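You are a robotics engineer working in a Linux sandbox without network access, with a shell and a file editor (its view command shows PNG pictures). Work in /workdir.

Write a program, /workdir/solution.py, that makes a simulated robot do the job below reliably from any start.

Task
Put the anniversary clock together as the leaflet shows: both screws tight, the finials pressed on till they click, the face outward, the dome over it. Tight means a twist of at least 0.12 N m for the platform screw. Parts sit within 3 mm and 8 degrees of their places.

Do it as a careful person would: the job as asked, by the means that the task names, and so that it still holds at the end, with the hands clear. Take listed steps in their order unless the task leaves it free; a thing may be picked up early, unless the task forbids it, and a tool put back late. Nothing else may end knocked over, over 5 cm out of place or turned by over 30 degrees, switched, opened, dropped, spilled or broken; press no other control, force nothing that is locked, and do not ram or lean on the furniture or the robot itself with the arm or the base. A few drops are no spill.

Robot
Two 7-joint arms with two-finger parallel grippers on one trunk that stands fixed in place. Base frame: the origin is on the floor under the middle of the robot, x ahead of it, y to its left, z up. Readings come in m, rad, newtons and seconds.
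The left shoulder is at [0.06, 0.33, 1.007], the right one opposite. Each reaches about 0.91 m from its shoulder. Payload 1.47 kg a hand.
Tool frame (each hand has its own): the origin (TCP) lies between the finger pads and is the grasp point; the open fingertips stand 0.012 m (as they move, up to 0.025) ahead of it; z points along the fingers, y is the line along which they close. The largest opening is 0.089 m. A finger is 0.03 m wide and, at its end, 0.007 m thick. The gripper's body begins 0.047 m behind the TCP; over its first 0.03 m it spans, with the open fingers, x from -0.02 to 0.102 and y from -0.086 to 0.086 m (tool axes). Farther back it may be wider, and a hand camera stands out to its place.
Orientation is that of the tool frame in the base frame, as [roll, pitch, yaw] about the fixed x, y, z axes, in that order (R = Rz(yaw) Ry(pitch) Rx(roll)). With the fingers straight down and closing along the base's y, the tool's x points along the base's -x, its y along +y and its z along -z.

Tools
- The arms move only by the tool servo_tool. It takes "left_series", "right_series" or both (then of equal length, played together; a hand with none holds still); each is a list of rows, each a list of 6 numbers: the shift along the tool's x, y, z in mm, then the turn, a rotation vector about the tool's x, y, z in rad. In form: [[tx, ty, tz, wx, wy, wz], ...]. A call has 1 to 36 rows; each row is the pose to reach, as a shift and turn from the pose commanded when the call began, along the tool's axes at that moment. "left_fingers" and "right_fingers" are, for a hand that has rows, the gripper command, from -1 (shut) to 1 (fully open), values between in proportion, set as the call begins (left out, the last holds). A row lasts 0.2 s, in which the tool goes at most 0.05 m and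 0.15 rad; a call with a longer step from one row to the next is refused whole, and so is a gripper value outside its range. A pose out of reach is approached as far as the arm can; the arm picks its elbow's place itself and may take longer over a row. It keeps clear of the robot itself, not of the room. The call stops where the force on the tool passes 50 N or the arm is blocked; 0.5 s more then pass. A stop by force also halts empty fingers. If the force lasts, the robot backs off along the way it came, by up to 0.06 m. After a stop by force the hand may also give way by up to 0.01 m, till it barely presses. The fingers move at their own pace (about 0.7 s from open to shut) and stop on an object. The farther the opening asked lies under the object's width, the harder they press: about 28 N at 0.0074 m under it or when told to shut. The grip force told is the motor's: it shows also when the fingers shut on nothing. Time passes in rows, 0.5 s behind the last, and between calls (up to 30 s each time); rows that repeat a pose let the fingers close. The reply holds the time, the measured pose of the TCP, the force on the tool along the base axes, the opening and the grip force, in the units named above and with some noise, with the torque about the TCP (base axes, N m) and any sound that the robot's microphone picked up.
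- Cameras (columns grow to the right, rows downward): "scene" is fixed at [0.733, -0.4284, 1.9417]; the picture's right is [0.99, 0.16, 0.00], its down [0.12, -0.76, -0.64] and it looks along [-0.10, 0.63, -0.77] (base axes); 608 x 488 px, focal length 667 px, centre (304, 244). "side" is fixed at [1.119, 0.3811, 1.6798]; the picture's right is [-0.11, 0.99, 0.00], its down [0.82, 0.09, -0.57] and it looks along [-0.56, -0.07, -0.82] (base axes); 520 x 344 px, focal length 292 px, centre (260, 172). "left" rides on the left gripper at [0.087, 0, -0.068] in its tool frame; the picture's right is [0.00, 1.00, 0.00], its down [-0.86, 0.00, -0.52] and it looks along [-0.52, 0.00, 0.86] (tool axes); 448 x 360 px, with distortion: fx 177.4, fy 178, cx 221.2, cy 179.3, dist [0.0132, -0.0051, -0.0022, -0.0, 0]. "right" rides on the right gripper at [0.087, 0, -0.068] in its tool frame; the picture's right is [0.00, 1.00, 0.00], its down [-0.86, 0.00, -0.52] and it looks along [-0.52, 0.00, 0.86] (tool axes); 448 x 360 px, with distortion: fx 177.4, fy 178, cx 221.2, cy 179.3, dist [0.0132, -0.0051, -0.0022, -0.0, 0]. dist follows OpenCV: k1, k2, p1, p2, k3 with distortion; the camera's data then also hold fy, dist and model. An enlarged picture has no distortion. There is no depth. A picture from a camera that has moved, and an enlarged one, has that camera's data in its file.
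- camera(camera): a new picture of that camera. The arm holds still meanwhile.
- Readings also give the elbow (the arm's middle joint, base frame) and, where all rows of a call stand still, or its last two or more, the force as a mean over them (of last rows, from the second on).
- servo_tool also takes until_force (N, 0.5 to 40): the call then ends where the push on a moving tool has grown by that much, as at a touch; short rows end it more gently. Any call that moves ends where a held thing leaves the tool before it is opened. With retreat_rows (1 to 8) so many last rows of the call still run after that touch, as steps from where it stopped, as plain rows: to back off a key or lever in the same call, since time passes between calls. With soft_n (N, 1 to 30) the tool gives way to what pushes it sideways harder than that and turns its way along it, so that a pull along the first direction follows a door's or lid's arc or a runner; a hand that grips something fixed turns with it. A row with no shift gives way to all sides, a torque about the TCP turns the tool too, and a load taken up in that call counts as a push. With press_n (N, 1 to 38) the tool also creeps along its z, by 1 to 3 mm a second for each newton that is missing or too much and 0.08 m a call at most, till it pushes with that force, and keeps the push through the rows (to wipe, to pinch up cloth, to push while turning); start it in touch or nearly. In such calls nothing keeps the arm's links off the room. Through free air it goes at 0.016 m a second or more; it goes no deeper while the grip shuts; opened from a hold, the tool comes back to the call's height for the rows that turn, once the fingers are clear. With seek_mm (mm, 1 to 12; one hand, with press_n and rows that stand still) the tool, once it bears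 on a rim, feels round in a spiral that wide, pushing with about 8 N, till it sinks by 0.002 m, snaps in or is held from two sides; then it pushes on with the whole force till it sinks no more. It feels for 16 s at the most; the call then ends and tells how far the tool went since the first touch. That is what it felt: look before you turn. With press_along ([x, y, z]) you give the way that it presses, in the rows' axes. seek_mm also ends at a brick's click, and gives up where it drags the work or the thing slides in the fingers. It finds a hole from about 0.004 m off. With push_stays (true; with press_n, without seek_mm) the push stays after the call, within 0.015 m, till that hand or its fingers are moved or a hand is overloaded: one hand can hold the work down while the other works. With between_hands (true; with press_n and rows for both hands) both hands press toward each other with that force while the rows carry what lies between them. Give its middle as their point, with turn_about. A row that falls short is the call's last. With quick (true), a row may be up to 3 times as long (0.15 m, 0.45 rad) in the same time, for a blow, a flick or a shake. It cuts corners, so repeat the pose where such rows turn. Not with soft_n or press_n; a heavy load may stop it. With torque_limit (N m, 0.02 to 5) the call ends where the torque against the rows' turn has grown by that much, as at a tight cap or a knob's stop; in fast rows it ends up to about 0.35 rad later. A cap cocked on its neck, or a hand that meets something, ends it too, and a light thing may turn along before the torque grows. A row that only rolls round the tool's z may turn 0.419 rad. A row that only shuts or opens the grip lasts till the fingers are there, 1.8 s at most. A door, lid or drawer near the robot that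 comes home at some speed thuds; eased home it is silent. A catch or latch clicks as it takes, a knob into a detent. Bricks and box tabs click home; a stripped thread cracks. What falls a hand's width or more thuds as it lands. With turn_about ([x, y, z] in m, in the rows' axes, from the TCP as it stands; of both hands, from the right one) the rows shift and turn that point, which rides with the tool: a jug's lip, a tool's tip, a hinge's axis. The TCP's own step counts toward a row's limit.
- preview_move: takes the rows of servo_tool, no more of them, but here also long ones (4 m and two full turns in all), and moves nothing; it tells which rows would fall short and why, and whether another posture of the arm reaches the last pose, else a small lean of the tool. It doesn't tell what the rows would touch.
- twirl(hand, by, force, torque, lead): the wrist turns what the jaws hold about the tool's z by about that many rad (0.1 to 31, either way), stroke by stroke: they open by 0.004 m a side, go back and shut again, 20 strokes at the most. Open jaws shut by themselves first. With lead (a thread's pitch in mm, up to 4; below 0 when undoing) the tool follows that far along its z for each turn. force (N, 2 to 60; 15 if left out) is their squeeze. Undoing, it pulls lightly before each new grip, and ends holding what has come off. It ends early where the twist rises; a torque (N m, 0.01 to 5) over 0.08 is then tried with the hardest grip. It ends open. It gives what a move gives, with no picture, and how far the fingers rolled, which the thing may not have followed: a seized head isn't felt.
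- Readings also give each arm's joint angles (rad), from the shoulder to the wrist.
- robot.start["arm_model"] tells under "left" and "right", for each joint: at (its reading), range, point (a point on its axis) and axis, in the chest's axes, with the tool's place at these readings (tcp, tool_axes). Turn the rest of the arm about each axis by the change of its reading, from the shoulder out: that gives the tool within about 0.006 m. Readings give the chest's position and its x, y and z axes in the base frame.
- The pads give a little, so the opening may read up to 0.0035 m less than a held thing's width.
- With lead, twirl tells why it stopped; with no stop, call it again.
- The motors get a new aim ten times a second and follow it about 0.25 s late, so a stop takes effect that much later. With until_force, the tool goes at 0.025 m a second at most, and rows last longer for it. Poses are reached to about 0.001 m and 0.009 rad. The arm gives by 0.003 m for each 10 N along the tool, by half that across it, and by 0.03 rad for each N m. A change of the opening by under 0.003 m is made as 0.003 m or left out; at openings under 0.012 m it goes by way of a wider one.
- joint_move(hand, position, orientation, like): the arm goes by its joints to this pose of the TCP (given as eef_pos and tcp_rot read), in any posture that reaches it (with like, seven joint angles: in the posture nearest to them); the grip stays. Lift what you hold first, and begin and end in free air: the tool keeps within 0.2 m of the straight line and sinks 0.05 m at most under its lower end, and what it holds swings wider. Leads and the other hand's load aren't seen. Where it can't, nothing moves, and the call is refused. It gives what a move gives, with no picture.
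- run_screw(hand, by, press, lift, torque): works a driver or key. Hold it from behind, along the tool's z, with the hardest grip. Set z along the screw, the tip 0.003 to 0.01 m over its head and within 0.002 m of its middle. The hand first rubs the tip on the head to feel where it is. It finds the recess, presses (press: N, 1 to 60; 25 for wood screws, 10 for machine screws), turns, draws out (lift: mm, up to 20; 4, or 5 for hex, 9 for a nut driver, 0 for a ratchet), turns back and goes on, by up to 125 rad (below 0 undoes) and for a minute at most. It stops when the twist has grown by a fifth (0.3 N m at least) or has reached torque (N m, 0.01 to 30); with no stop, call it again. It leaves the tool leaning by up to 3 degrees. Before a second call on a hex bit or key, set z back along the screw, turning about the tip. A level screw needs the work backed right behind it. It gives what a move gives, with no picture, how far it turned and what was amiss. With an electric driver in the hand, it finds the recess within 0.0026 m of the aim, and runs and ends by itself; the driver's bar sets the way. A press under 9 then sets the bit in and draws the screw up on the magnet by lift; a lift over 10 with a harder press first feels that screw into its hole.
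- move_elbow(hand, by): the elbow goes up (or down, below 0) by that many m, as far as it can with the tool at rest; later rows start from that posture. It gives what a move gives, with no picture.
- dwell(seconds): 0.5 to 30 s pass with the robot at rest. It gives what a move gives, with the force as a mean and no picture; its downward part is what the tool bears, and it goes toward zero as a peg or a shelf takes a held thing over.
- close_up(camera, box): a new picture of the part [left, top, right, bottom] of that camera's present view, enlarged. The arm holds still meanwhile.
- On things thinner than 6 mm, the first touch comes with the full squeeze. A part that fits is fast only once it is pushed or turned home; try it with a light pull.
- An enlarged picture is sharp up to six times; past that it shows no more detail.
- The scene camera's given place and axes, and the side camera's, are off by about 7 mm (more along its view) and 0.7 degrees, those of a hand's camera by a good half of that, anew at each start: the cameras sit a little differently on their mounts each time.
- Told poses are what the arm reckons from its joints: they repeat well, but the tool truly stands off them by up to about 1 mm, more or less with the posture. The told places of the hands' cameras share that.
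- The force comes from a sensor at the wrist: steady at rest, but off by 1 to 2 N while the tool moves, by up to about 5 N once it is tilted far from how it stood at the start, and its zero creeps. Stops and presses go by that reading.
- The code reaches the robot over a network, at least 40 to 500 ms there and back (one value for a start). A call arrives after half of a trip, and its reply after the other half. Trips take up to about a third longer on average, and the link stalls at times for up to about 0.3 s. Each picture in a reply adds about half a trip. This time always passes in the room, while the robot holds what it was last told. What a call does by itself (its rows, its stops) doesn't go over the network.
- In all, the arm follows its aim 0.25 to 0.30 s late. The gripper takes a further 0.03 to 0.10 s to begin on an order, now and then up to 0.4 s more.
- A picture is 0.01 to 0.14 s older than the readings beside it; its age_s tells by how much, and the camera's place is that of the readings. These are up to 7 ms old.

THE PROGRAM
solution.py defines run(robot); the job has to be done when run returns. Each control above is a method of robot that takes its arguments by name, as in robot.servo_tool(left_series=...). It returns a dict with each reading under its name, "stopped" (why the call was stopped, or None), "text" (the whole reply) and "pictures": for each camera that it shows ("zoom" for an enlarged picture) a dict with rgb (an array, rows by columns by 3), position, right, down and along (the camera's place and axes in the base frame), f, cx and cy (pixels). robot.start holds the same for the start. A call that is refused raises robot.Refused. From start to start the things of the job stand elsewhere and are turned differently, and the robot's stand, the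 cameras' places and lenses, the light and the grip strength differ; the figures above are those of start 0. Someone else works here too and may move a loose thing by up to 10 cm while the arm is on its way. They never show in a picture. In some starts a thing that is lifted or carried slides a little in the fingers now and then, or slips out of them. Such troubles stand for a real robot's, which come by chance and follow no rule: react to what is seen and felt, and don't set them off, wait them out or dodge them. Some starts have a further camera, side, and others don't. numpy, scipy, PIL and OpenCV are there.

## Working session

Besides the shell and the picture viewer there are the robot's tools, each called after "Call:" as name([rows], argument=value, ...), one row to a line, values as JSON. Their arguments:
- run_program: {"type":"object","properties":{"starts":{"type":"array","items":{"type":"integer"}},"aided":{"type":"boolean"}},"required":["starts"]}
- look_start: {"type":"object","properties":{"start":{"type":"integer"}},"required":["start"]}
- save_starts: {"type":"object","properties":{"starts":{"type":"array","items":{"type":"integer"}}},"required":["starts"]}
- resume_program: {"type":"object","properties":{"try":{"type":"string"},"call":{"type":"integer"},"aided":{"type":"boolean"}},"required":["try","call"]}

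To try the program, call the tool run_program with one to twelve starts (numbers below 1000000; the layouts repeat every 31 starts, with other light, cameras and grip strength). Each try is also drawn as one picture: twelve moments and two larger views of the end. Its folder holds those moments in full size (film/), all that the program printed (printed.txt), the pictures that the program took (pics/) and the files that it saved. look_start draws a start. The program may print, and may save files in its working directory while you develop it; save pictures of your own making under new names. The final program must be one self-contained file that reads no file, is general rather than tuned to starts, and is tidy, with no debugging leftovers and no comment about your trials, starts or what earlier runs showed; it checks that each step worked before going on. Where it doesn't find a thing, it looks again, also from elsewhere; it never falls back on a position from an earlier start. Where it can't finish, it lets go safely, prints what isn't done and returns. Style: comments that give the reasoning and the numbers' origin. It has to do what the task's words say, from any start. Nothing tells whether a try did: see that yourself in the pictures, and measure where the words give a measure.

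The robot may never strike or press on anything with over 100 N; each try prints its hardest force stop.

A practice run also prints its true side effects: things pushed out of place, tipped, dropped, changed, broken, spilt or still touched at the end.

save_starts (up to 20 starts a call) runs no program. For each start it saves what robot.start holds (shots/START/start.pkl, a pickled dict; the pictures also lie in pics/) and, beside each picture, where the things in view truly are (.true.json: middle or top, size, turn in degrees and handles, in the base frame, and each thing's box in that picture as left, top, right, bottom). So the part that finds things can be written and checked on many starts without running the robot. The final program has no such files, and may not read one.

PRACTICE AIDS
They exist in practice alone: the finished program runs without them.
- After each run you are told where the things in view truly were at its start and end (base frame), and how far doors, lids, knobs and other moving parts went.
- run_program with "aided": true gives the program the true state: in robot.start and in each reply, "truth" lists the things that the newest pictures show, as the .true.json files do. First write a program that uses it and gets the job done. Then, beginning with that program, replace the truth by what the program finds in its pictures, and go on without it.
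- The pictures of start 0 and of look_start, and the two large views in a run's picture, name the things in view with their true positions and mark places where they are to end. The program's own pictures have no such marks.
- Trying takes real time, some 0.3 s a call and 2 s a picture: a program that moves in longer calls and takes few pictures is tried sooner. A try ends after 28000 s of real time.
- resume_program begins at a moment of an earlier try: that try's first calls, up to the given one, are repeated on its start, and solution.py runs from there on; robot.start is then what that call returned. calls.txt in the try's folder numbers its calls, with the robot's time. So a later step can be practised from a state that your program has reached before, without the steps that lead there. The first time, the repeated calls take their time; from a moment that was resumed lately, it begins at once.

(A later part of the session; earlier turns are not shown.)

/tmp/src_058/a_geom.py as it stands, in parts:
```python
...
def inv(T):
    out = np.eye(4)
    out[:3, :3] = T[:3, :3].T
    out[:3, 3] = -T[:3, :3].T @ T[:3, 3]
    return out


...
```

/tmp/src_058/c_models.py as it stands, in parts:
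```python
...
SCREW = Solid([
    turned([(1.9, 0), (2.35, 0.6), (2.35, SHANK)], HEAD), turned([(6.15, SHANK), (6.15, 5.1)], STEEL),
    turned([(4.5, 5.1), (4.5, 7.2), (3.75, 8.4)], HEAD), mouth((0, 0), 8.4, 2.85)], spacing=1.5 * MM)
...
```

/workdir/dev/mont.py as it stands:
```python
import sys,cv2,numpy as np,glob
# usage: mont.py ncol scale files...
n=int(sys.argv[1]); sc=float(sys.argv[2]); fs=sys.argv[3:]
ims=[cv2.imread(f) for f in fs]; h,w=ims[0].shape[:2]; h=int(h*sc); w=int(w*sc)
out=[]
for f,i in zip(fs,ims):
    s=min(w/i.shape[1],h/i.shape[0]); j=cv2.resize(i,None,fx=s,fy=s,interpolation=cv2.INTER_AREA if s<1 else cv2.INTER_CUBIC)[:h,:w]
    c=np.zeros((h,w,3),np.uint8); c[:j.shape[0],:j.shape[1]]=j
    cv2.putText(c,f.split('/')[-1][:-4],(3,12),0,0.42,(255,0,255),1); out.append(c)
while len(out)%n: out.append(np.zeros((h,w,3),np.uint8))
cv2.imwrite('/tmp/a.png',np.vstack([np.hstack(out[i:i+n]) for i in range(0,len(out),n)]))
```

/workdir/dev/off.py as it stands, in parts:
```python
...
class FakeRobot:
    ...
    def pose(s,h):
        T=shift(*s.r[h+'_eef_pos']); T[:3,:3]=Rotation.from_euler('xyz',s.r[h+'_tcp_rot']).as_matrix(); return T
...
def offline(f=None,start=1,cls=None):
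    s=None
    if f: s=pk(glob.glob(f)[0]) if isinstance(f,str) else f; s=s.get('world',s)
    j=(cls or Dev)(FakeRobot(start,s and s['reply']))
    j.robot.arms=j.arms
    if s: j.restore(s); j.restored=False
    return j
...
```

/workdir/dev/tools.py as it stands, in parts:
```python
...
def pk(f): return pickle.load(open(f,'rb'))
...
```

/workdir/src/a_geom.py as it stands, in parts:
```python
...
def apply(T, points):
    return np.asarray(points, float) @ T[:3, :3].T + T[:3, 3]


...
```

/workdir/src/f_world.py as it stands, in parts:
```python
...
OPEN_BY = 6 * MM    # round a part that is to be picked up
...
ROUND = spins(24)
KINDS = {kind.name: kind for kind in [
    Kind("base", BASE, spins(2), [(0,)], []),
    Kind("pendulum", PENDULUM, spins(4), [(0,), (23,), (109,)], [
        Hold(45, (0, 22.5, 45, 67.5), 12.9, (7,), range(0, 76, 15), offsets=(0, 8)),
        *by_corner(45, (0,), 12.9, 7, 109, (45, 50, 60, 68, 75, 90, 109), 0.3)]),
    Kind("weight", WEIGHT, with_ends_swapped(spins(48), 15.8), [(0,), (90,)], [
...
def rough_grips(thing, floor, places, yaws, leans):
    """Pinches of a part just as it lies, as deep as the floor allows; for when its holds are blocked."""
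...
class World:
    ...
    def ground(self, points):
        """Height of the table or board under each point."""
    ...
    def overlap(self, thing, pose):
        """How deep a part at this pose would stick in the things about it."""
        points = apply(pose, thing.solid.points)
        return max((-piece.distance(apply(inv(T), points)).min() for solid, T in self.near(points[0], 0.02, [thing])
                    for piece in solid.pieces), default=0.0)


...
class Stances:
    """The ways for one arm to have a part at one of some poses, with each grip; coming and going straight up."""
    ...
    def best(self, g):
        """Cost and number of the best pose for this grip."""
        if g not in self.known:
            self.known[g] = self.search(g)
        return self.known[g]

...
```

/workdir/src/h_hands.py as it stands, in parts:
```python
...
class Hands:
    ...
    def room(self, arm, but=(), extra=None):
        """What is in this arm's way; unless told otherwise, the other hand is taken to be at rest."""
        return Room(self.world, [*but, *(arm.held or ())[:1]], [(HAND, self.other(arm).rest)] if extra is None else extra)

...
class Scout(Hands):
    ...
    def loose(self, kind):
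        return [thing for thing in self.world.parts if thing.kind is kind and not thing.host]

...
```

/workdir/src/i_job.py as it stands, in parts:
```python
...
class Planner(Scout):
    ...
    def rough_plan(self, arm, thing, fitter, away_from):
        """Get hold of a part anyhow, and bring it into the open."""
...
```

```bash
cd /workdir; python dev/mont.py 3 1 runs/058_start3/n0701_examine_screw[012].jpg runs/058_start3/n1188_examine_screw[012].jpg; ls runs/058_start3 | grep n1188; cat dev/off.py
```

```text
n1188_examine_screw0.jpg
n1188_examine_screw0.pkl
n1188_examine_screw1.jpg
n1188_examine_screw1.pkl
n1188_examine_screw2.jpg
n1188_examine_screw2.pkl
OFFLINE=1
exec(open('/workdir/dev/tools.py').read()); load(); exec(open('/workdir/dev/dbg.py').read().replace('def overlay','def overlay2').replace('overlay(v','overlay2(v'))
class FakeRobot:
    """goes wherever it is told; no contacts"""
    Refused=RuntimeError
    def __init__(s,start=1,reply=None):
        s.start=pk('/workdir/shots/%d/start.pkl'%start); s.start.update(reply or {}); s.n=0; s.r={k:v for k,v in s.start.items() if k!='pictures'}; s.r['stopped']=None; s.rows=0
    def pose(s,h):
        T=shift(*s.r[h+'_eef_pos']); T[:3,:3]=Rotation.from_euler('xyz',s.r[h+'_tcp_rot']).as_matrix(); return T
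    def servo_tool(s,**a):
        s.n+=1; s.r=dict(s.r)
        for h in HANDS:
            if h+'_series' in a:
                rows=np.array(a[h+'_series']); assert 1<=len(rows)<=36; s.rows+=len(rows); P=[np.eye(4)]+[from_row(r*[MM,MM,MM,1,1,1]) for r in rows]
                for A,B in zip(P,P[1:]): d=to_row(inv(A)@B); assert norm(d[:3])<.05 and norm(d[3:])<.15,d
                T=s.pose(h)@P[-1]; s.r[h+'_eef_pos']=T[:3,3]; s.r[h+'_tcp_rot']=Rotation.from_matrix(T[:3,:3]).as_euler('xyz')
                arm=s.arms[HANDS.index(h)]; q=np.array(s.r[h+'_joint angles']); T0=T@inv(P[-1])
                for X in P[1:]:
                    q=arm.solve(T0@X,q); assert q is not None,'row out of reach'
                s.r[h+'_joint angles']=q; s.r[h+'_elbow']=arm.chain(q)[1][3]
                if h+'_fingers' in a: s.r[h+'_gripper_width']=.0445*(1+a[h+'_fingers'])
        return s.r
    def joint_move(s,hand,position,orientation,like):
        s.n+=1; s.r=dict(s.r); s.r.update({hand+'_eef_pos':position,hand+'_tcp_rot':orientation,hand+'_joint angles':like,hand+'_elbow':s.arms[HANDS.index(hand)].chain(np.array(like))[1][3]}); return s.r
def offline(f=None,start=1,cls=None):
    s=None
    if f: s=pk(glob.glob(f)[0]) if isinstance(f,str) else f; s=s.get('world',s)
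    j=(cls or Dev)(FakeRobot(start,s and s['reply']))
    j.robot.arms=j.arms
    if s: j.restore(s); j.restored=False
    return j
def saved_view(j,f):
    d=pk(f); v=loadview(f,j.arms[HANDS.index(d['arm'])].eye); v.hidden_by=[(fingers(d['w']),v.tool)]; return v
```

View /tmp/a.png

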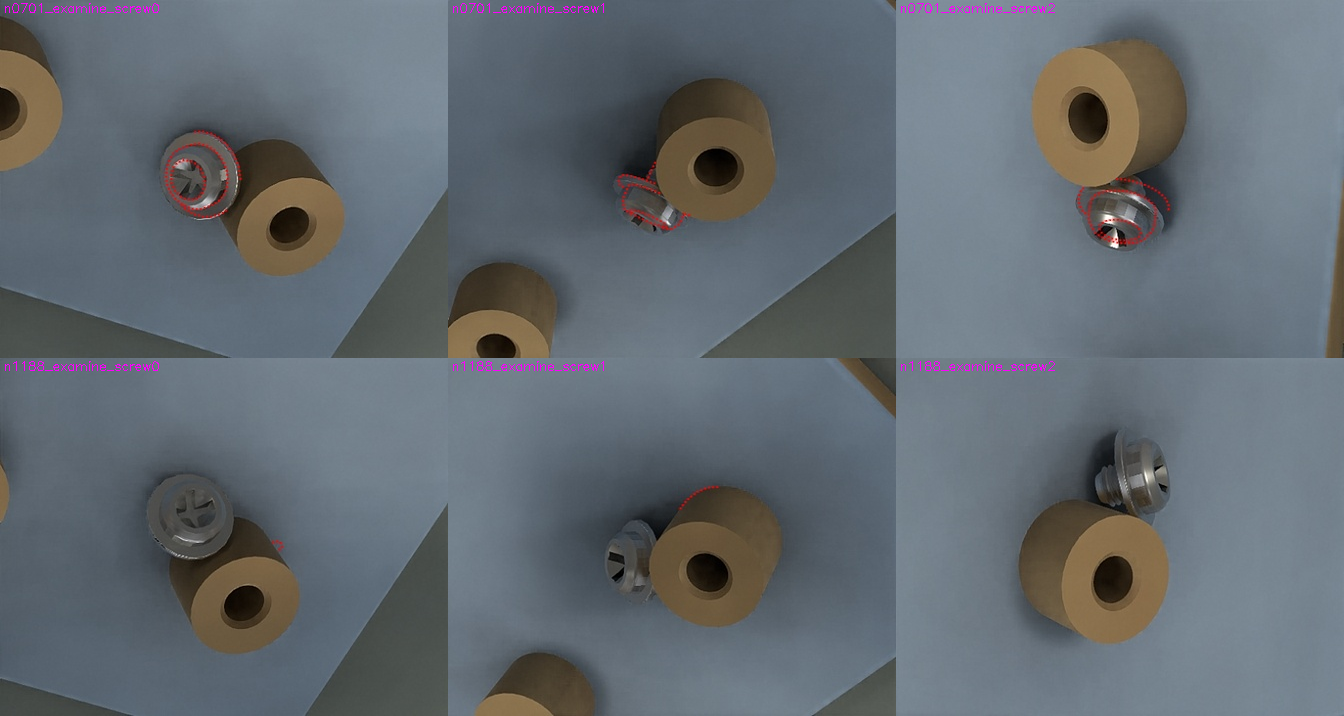

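```bash
cd /workdir; sed -n 1,300p src/f_world.py
```

```text
# ---------------------------------------------------------------- kinds of part, and how each can be held

OPEN_BY = 6 * MM    # round a part that is to be picked up
LET_GO_BY = 4 * MM  # from one that is set down


def spins(n):
    return np.array([turn(z=2 * np.pi * k / n) for k in range(n)])


class Grip:
    """The tool's pose in a part's frame when the pads, this far apart, hold it at this point."""

    def __init__(self, pose, point, width, cost, rough=False):
        self.pose, self.point, self.width, self.cost = pose, point, width, cost
        self.rough = rough    # the part may turn anyhow as the fingers close, and tip over as they open
        self.let_go_by = 0.02 if rough else LET_GO_BY
        self.axial, self.camera_high = pose[2, 2] < -0.999, pose[2, 0] > -0.72


class Hold:
    """A place to pinch (mm): its height and x in the part, azimuths of the closing line, width between the pads.

    depths: how far the fingertips may pass that place, the best first; leans: the angles (degrees)
    that the fingers may make with the part's axis; offsets: how far the place may lie off the pads' middle.
    """

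    axes = np.eye(4)

    def __init__(self, height, azimuths, width, depths, leans=range(0, 91, 15), cost=0.0, offsets=(0, 6, 10), x=0):
        self.point, self.azimuths, self.width, self.depths = np.array([x, 0, height]) * MM, azimuths, width, depths
        self.leans, self.cost, self.offsets = leans, cost, offsets

    def grips(self, solid):
        point, width = self.point, self.width * MM
        boxes = hand_boxes(width)
        for bearing, lean, offset, depth in itertools.product(
                self.azimuths, {s * a for a in self.leans for s in SIDES},
                {s * x for x in self.offsets for s in SIDES}, self.depths):
            pose = (shift(*point) @ self.axes @ turn(z=np.radians(bearing - 90)) @ turn(y=np.pi + np.radians(lean))
                    @ shift(-offset * MM, 0, depth * MM - fingertip(width)))
            gaps = box_gaps(solid.cloud, pose, boxes, 1)
            if gaps[:3].min() > -0.4 * MM and gaps[3:].min() > 4 * MM:
                yield Grip(pose, point, width, self.cost + abs(lean) / 90 + (offset / 16) ** 2
                           + 0.25 * self.depths.index(depth))


class EndHold(Hold):
    """By both ends: the only hold on a round part that lies crosswise so far away that the hand must lean out to it."""

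    axes = frame([0, 0, 0], [1, 0, 0], [0, 1, 0])

    def __init__(self, length):
        super().__init__(length / 2, (90, 270), length, (4.5, 3.2), (0,), 1.5, (0, 8, 11.5))


def by_corner(height, azimuths, width, over, tilt, leans, cost, x=0):
    """Holds for a part that lies with its axis so tilted and the place so high over the ground.

    Leaning fingers reach that low only with their round corners.
    """
    above = over - FINGER_CORNER - np.clip(0.2 * over + 0.28, 0.7, 2)
    return [Hold(height, azimuths, width, (FINGER_CORNER + above * np.cos(slant),), (lean,), cost,
                 (FINGER_HALF - FINGER_CORNER - above * np.sin(slant),), x)
            for lean in leans for slant in [np.radians(abs(tilt - lean))]]


class Kind:
    """symmetry: the turns that leave the part looking the same.

    rests: the ways it can lie on a flat top, the handiest first: each as the tilt of its axis and
    the azimuth, in its own frame, of the side that is then uppermost (degrees).
    """

    def __init__(self, name, solid, symmetry, rests, holds):
        self.name, self.solid, self.symmetry, self.holds = name, solid, symmetry, holds
        self.count = {"weight": 4, "pillar": 2, "screw": 2, "finial": 2}.get(name, 1)
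        self.round, self.rests = len(symmetry) > 4, [self.resting(*rest) for rest in rests]

    def resting(self, tilt, side=0):
        """The pose in which it lies like that at height zero, with its middle over the origin."""
        T = turn(y=-np.radians(tilt)) @ turn(z=-np.radians(side))
        return shift(*-apply(T, self.solid.middle)[:2], -apply(T, self.solid.points)[:, 2].min()) @ T

    def nearest_rest(self, pose):
        """Number of the rest that a pose is most like."""
        ups = (pose @ self.symmetry)[:, 2, :3]
        return int(np.argmax([(ups @ rest[2, :3]).max() for rest in self.rests]))

    def grips(self):
        return [grip for hold in self.holds for grip in hold.grips(self.solid)]


def with_ends_swapped(turns, height):
    return np.concatenate([turns, turns @ shift(z=height * MM) @ turn(y=np.pi)])


ROUND = spins(24)
KINDS = {kind.name: kind for kind in [
    Kind("base", BASE, spins(2), [(0,)], []),
    Kind("pendulum", PENDULUM, spins(4), [(0,), (23,), (109,)], [
        Hold(45, (0, 22.5, 45, 67.5), 12.9, (7,), range(0, 76, 15), offsets=(0, 8)),
        *by_corner(45, (0,), 12.9, 7, 109, (45, 50, 60, 68, 75, 90, 109), 0.3)]),
    Kind("weight", WEIGHT, with_ends_swapped(spins(48), 15.8), [(0,), (90,)], [
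        Hold(7.9, (90,), 16, (5.5, 4), (0, 8, 15, 30, 45, 60, 75, 90), offsets=(0, 9, 11.5)), EndHold(15.8)]),
    Kind("pillar", PILLAR, with_ends_swapped(ROUND, PILLAR_HEIGHT), [(0,), (90,)], [
        Hold(PILLAR_HEIGHT - 2, (90,), 15.2, (16,), (0,), offsets=(0,)),
        Hold(38, (90,), 13.8, (5,), (60, 75, 90), 0.3, (0,)),
        *by_corner(38, (90,), 15.2, 7.9, 90, (30, 38, 45, 53), 0.3), EndHold(PILLAR_HEIGHT)]),
    Kind("platform", PLATFORM, spins(2), [(0,), (90, 90), (150, 90)], [
        Hold(2.1, (90,), 28, (6, 3, 1.3), (0, 10, 20, 30, 45), offsets=(0, 11)),
        *[hold for x in (0, 10, 22) for hold in by_corner(2.1, (90,), 28, 2.1, 0, (20, 30, 40, 50), 0.9 + x / 10, x)],
        Hold(9, range(0, 180, 20), 3.6, (3.2,), (30, 45, 55), 6.0, (12.2,), 12)]),
    Kind("screw", SCREW, ROUND, [(0,), (46,), (180,)], [
        # By the flange, for the pads would climb over the head. They end 1.4 mm short of the fingertips.
        Hold(4.7, (90,), 12.3, (3.1,), (0,), offsets=(0, 6, 11.5)),
        Hold(4.7, (90,), 12.3, (3.5,), range(10, 91, 10), 1.5, (0, 11.5)),
        Hold(4.7, (90,), 12.3, (2.8,), (135, 150, 180), 1.5, (0, 11.5))]),
    Kind("movement", MOVEMENT, spins(1), [(0,), (90, 270), (90, 0), (90, 180), (101, 90)], [
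        Hold(26, (90, 270), 22, (10, 5), range(0, 91, 15), offsets=(0, 8)),
        Hold(30, (0, 180), 48, (6,), range(0, 91, 15), 0.6, (0, 8))]),
    Kind("finial", FINIAL, ROUND, [(0,), (90,)], [
        Hold(10, (90,), 11.7, (6.5, 4), range(0, 151, 15), offsets=(0, 7, 11.5)), EndHold(31)]),
    Kind("face", FACE, spins(1), [(90, 270), (90, 90)], [
        Hold(42, (0, 180), 49.6, (7, 4), (0, 15, 30, 45), offsets=(0, 9)),
        *by_corner(36, (0, 180), 49.6, 1.5, 90, (27, 35, 45, 60, 90), 0.5)]),
    Kind("screwdriver", SCREWDRIVER, ROUND, [(83,)], [
        Hold(76, (90,), 34.6, (6, 3.5, 1), (25, 35, 45, 55, 65, 75, 83), offsets=(0, 6))]),
    Kind("dome", DOME, ROUND, [(0,)], [Hold(186, (90,), 22, (8, 5), range(0, 61, 15))])]}


# The screwdriver turns best held from behind, but lies too low to be taken so. One hand takes it by the neck,
# with its camera toward the tip, and leaves the other one the rest of the handle. A lean of 10 degrees adds reach.
BY_NECK = [g for g in Hold(44, (90,), 28.8, (6, 3), (75, 83, 90), offsets=(0,)).grips(SCREWDRIVER) if g.pose[2, 0] < 0]
FROM_BEHIND = list(Hold(80, (90,), 34.6, (13,), (0, 10), offsets=(0,)).grips(SCREWDRIVER))

# Nor can one hand turn over a screw that stands on its head. It takes the shank with the fingers' round corners,
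# 0.8 mm short of the flange; that leaves room for the other hand's fingers, if they close crosswise to these.
BY_SHANK = list(Hold(0.1, (90,), 4.7, (FINGER_CORNER,), (125, 135, 145), offsets=(FINGER_HALF - FINGER_CORNER,)).grips(SCREW))
BY_FLANGE = list(Hold(4.7, (90,), 12.3, (2.8,), (0,), offsets=(0, 11)).grips(SCREW))


def rough_grips(thing, floor, places, yaws, leans):
    """Pinches of a part just as it lies, as deep as the floor allows; for when its holds are blocked."""
    points, own = apply(thing.pose, thing.solid.cloud), turn(z=azimuth(thing.pose[:3, 0]))
    for place, yaw, lean, offset in itertools.product(places, yaws, {s * a for a in leans for s in SIDES}, (0, 7, -7, 12, -12)):
        T = shift(*apply(thing.pose, place)) @ own @ yaw @ turn(y=np.pi + lean) @ shift(x=offset * MM)
        x, y, _ = apply(inv(T), points).T
        y = y[np.abs(x) < FINGER_HALF * MM]
        width = round(np.ptp(y), 3)
        T = T @ shift(0, (y.min() + y.max()) / 2, -fingertip(width))
        depth = min((apply(T, hand_corners(hand_boxes(width)))[:, 2].min() - floor - 0.8 * MM) / np.cos(lean), 6 * MM)
        if depth > 0 and width < 0.07:
            yield Grip(inv(thing.pose) @ T @ shift(z=depth), place, width,
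                       4 + abs(lean) + (offset / 16) ** 2 + 30 * width, rough=True)


class Thing:
    def __init__(self, solid, pose, kind=None, share=1.0):
        self.solid, self.pose, self.kind = solid, pose, kind
        self.share = share  # of its outline that was borne out when it was found; zero once its place is in doubt
        self.host = None    # what it is fitted on

    @property
    def middle(self):
        return apply(self.pose, self.solid.middle)

    @property
    def placed(self):
        return self.solid, self.pose


def part(name, pose, share=1.0):
    return Thing(KINDS[name].solid, pose, KINDS[name], share)


# ---------------------------------------------------------------- what stands where, and the room left for a hand

class World:
    def __init__(self, table):
        self.table, self.boards, self.scenery, self.parts = table, [], [], []
        self.top = None     # outline of the table's top
        self.unseen = 0.0   # up to this height (base frame) there may be things not yet found

    def doubt(self):
        """Till the next survey, ways lead over the top of the leaflet, which is the tallest thing."""
        self.unseen = self.table + LEAFLET.high[2] + 0.02

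    @property
    def centre(self):
        """Midway between the boards, with x from the left one to the right one."""
        left, right = (b.pose[:3, 3] for b in self.boards)
        return frame((left + right) / 2, UP, right - left)

    @property
    def things(self):
        return self.boards + self.scenery + self.parts

    def ground(self, points):
        """Height of the table or board under each point."""
        points = np.asarray(points, float)
        z = np.full(points.shape[:-1], self.table)
        for b in self.boards:
            on = (np.abs(apply(inv(b.pose), points)[..., :2]) < b.solid.high[:2]).all(-1)
            z = np.where(on, self.table + BOARD_THICK, z)
        return z

    def shift_with_load(self, thing, pose):
        """Give a thing a new pose, and take along what is fitted on it."""
        for other in self.parts:
            if other.host is thing:
                self.shift_with_load(other, pose @ inv(thing.pose) @ other.pose)
        thing.pose = pose

    def near(self, point, radius, but=()):
        """(solid, pose) of the things about a point, to be drawn with one that is being fitted."""
        return [t.placed for t in self.things if t not in but and norm(t.middle - point) < radius + t.solid.radius]

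    def overlap(self, thing, pose):
        """How deep a part at this pose would stick in the things about it."""
        points = apply(pose, thing.solid.points)
        return max((-piece.distance(apply(inv(T), points)).min() for solid, T in self.near(points[0], 0.02, [thing])
                    for piece in solid.pieces), default=0.0)


class Room:
    """The world's obstacles as points: all of them near the fingers, one in 10 mm for the rest of the hand."""

    def __init__(self, world, but=(), extra=()):
        self.world, self.to_centre, self.half_width = world, inv(world.centre), 0.61
        clouds = [apply(T, solid.cloud) for solid, T in [t.placed for t in world.things if t not in but] + list(extra)]
        self.fine = np.vstack(clouds + [np.zeros((1, 3))])
        self.coarse = np.asfortranarray(thinned(self.fine, 0.01), np.float32)
        self.tree, self.coarse_tree = (cKDTree(points, balanced_tree=False) for points in (self.fine, self.coarse))

    def pierced(self, tools, boxes):
        """A quick test of many poses at once: whether something lies right within the hand."""
        probes = boxes.mean(1)[:, None] + np.diff(boxes, axis=1) * np.outer([-0.5, 0, 0.5], [0, 0, 1])
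        radii = np.repeat(np.diff(boxes, axis=1).min((1, 2)) / 2, 3)
        probes[..., 2] = np.clip(probes[..., 2], boxes[:, :1, 2] + radii[::3, None], boxes[:, 1:, 2] - radii[::3, None])
        probes = np.vstack([*probes, *probes * [1, -1, 1]])
        points = tools[:, None, :3, 3] + np.einsum("kij,pj->kpi", tools[:, :3, :3], probes)
        return (self.coarse_tree.query(points, distance_upper_bound=radii.max())[0] < np.tile(radii, 2)).any(1)

    def gap(self, T, boxes, corners, exact=True):
        """Room between the hand and the things, and between the fingers and the ground.

        Only the fingers may come really close: the rest of the hand is known less well.
        """
        gaps = box_gaps(self.coarse, T, boxes) - 5 * MM
        if exact and gaps[:3].min() < 8 * MM:
            low, high = boxes[:3, 0].min(0), boxes[:3, 1].max(0)
            close = self.tree.query_ball_point(apply(T, [0, 0, (low[2] + high[2]) / 2]), np.hypot(high[1], 0.039) + 8 * MM)
            gaps[:3] = np.minimum(box_gaps(self.fine[close], T, boxes[:3], 1) - [0, 0, 1.5 * MM], 8 * MM)
        points = apply(T, corners)
        height = points[:, 2] - self.world.ground(points) - np.where(corners[:, 2] < -0.04, 6 * MM, 0)
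        return min(gaps.min(), self.wall_gap(T, corners) + 0.015 * (not exact)), height.min()

    def wall_gap(self, T, corners):
        """The table fills a recess 1.3 m wide; the forearm joins the wrist sideways, and needs more room."""
        aside = np.abs(apply(self.to_centre @ T, corners)[:, 0]) + np.where(corners[:, 2] < -0.2, 0.07, 0)
        return self.half_width - aside.max()

    def load_gap(self, solid, T):
        """Room round the bounding box of a thing that is carried."""
        box, lowest = np.array([[solid.low, solid.high]]) - solid.middle, apply(T, solid.points)
        return min(box_gaps(self.coarse, T @ shift(*solid.middle), box)[0] - 3 * MM,
                   (lowest[:, 2] - self.world.ground(lowest)).min())

    def free(self, arm, T, opening):
        """Room for the hand, its load and the forearm on the way somewhere, with the fingers at any opening up to this."""
        boxes, corners = hand_shape(round(opening, 3), round(min(opening, arm.opening), 3))
        gap = min(self.gap(T, boxes, corners, exact=False))
        if arm.held:
            gap = min(gap, self.load_gap(arm.held[0].solid, T @ arm.held[1]))
        wrist = arm.wrist(T)
        forearm = wrist + np.outer([0, 0.25, 0.5], arm.shoulder + 0.25 * UP - wrist)
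        return min(gap, lengths(self.coarse[:, None] - forearm).min() - 0.06)

    def elbow_gap(self, arm, elbow):
        return min(0.55 - abs(apply(self.to_centre, elbow)[0]), elbow[0] - arm.shoulder[0] + arm.rear)

    def suits(self, arm, T):
        """Whether the arm truly reaches a pose, with room for its elbow; strain is only a quick estimate."""
        joints = arm.posture(T)
        return joints is not None and self.elbow_gap(arm, arm.chain(joints)[1][3]) > -0.01


@functools.lru_cache(maxsize=256)
def hand_shape(opening, gap=None):
    boxes = hand_boxes(opening, gap)
    return boxes, hand_corners(boxes)


def route(arm, room, goal, opening, ample):
    """A short way to a pose that keeps this ample gap to everything; right at a tight end less will do.

    Rows never set the elbow right again, and can leave the wrist flipped over; so the hand only goes up and
    down by rows, and crosses by the joints into a posture of our choice.
```

```bash
cd /workdir; sed -n 345,470p src/f_world.py; cat > /tmp/a1.py <<'E'
exec(open('/workdir/dev/off.py').read())
d=pk('/workdir/runs/058_start3/n0701_examine_screw0.pkl')
j=offline(d,3)
s=[t for t in j.loose(KINDS['screw'])][0]; s.pose=d['T']
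B=j.world.boards[1]
print(apply(inv(B.pose),s.middle)*1000, inv(B.pose)[:3,:3]@s.pose[:3,2], j.world.overlap(s,s.pose), apply(s.pose,SCREW.points)[:,2].min()-j.world.ground(s.middle))
for arm in j.arms:
    p=j.rough_plan(arm,s,j.arms[1],()); print(arm.name,p.cost)
    floors=set(j.world.ground(apply(s.pose,s.solid.points)))
    grips=[g for f in floors for g in rough_grips(s,f,[s.solid.middle],ROUND,(0,.25,.5))]
    st=Stances(arm,j.room(arm,[s]),grips,s.pose[None],.04,OPEN_BY)
    c=[st.best(g)[0] for g in range(len(grips))]; print(len(grips),np.sort(c)[:8])
E
OMP_NUM_THREADS=1 python /tmp/a1.py
```

```text
        for share in sorted(np.arange(1, n) / n, key=lambda share: abs(share - 0.5)):
            T = arm.chain(a + (b - a) * share)[0]
            # Well within what joint_move allows, so that it takes this plain way.
            if T[2, 3] < min(A[2, 3], B[2, 3]) - 0.03 or norm((T - A - (B - A) * share)[:3, 3]) > 0.12:
                T = arm.chain((a + b) / 2)[0]
                T[:3, 3] = (A + B)[:3, 3] / 2
                for middle in (arm.solve(T, (a + b) / 2, [0] * 6), arm.posture(T), (a + b) / 2) if splits else ():
                    first = middle is not None and crossing(a, middle, splits - 1)
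                    second = first and crossing(middle, b, splits - 1)
                    if second:
                        return first + second
                return None
            if not elbow_clear(a + (b - a) * share) or room.free(arm, T, opening) < ample or T[2, 3] < lowest:
                return None
        return [b]

    backs = 0, 0.04, 0.08, 0.14, 0.22
    for lowest in sorted({room.world.unseen, 0}, reverse=True):    # over all that may stand unseen, if the arm can
        low = max(min(T[2, 3] for T, _ in ends), lowest + 0.03)
        for _, height, back in sorted((rise + 1.2 * back, low + rise, back) for back in backs
                                      for rise in (0, 0.03, 0.06, 0.1, 0.14, 0.18, 0.23, 0.29, 0.36)):
            up, down = (next(filter(None, (leg(end, height, b) for b in backs if b >= back)), None) for end in (0, 1))
            postures = up and down and crossing(up[1], down[1])
            if postures:
                return up[0], postures, down[0][::-1][1:] + [goal] * bool(down[0])
    return None


# ---------------------------------------------------------------- choosing a grip

def backed(T, way):
    """The tool's pose that much higher, as nearly as it can go without moving along its closing line."""
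    return shift(*(way * unit(UP - T[:3, 1] * T[2, 1]))) @ T


def tightness(gap, ample, least):
    return np.inf if gap < least else 2.0 * max(1 - gap / ample, 0) ** 2


class Stances:
    """The ways for one arm to have a part at one of some poses, with each grip; coming and going straight up."""

    def __init__(self, arm, room, grips, poses, rise, spare, costs=0.0, surcharge=lambda k: 0.0):
        self.arm, self.room, self.grips, self.poses, self.rise, self.spare = arm, room, grips, poses, rise, spare
        self.surcharge = surcharge    # the part of a pose's cost that takes long to work out
        self.rough = np.zeros((len(grips), len(poses))) + costs    # a quick lower bound of each stance's cost
        for g, rough in enumerate(self.rough):
            tools = poses @ grips[g].pose
            lean, roll = np.arccos(np.clip(-tools[:, 2, 2], -1, 1)), np.arcsin(np.minimum(np.abs(tools[:, 2, 1]), 1))
            lowest = (self.shape(g)[1] @ tools[:, 2, :3].T).min(0) + tools[:, 2, 3]
            rough += 0.3 * lean + 2 * roll + np.where((roll > 0.5) | (lowest < room.world.table + 0.4 * MM), np.inf, 0)
            possible = np.isfinite(rough)
            if possible.any():
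                rough[possible] += arm.strain(np.array([tools[possible], shift(z=rise) @ tools[possible]])).max(0)
        self.bound, self.known = self.rough.min(1), {}

    def shape(self, g):
        return hand_shape(self.grips[g].width + self.spare, self.grips[g].width)

    def cost(self, g, k, limit=np.inf):
        shape, tool = self.shape(g), self.poses[k] @ self.grips[g].pose
        gap, height = self.room.gap(tool, *shape)
        cost = self.rough[g, k] + tightness(gap, 5 * MM, 0.5 * MM) + tightness(height, 2 * MM, 0.4 * MM) / 2
        for up in np.arange(0.012, self.rise + 0.011, 0.012):
            if cost < limit:
                higher = self.room.gap(backed(tool, up), *shape)[0]
                if higher < gap:
                    cost, gap = cost + tightness(higher, 5 * MM, 0.5 * MM), higher
        if cost < limit and tool[2, 2] > -0.95 and not self.room.suits(self.arm, raised(tool, self.rise)):
            return np.inf
        return cost + self.surcharge(k) if cost < limit else cost

    def best(self, g):
        """Cost and number of the best pose for this grip."""
        if g not in self.known:
            self.known[g] = self.search(g)
        return self.known[g]

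    def search(self, g):
        best, order = (np.inf, None), np.argsort(self.rough[g])[:min(100, np.isfinite(self.rough[g]).sum())]
        for k in order[~self.room.pierced(self.poses[order] @ self.grips[g].pose, self.shape(g)[0])]:
            if self.rough[g, k] >= best[0]:
                break
            best = min(best, (self.cost(g, k, best[0]), k), key=lambda pair: pair[0])
        return best


class Strokes(Stances):
    """Stances all round a screw, 15 degrees apart; a stroke needs so many steps of them in a row, clockwise."""

    STEPS = 7

    def search(self, g):
        costs = [self.cost(g, k) if np.isfinite(rough) else np.inf for k, rough in enumerate(self.rough[g])]
        worst = np.max([np.roll(costs, step) for step in range(self.STEPS + 1)], axis=0)
        return worst.min(), int(worst.argmin())


class Plan:
    def __init__(self, cost=np.inf, thing=None, arm=None, grip=None, poses=(None,), spare=OPEN_BY, seat=None):
        self.cost, self.thing, self.arm, self.grip, self.spare = cost, thing, arm, grip, spare
        self.poses, self.taken, self.put = poses, poses[0], poses[-1]    # the part's pose at each end
        self.seat = seat    # None if it is only set down
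        self.passes_to = None   # the other hand's plan, if that one gets the part from this one


def best_plan(thing, *ends, seat=None):
    """The cheapest grip that suits these ends of a carry."""
    plan, grips = Plan(), ends[0].grips
    bounds = np.array([g.cost for g in grips]) + sum(end.bound for end in ends)
    for g in np.argsort(bounds):
        cost, poses = bounds[g], []
        for end in ends:
            if cost < plan.cost:
                more, k = end.best(g)
                cost += more - end.bound[g]
                poses.append(None if k is None else end.poses[k])
        if cost < plan.cost:
            plan = Plan(cost, thing, ends[0].arm, grips[g], poses, ends[0].spare, seat)
    return plan


def cheapest(plans):
    return min(plans, key=lambda plan: plan.cost, default=Plan())


[  93.31 -100.88    3.8 ] [-0.75 -0.22  0.62] 0.0007981559133304228 -0.0010493426727054
left inf
264 [inf inf inf inf inf inf inf inf]
right inf
264 [inf inf inf inf inf inf inf inf]
```

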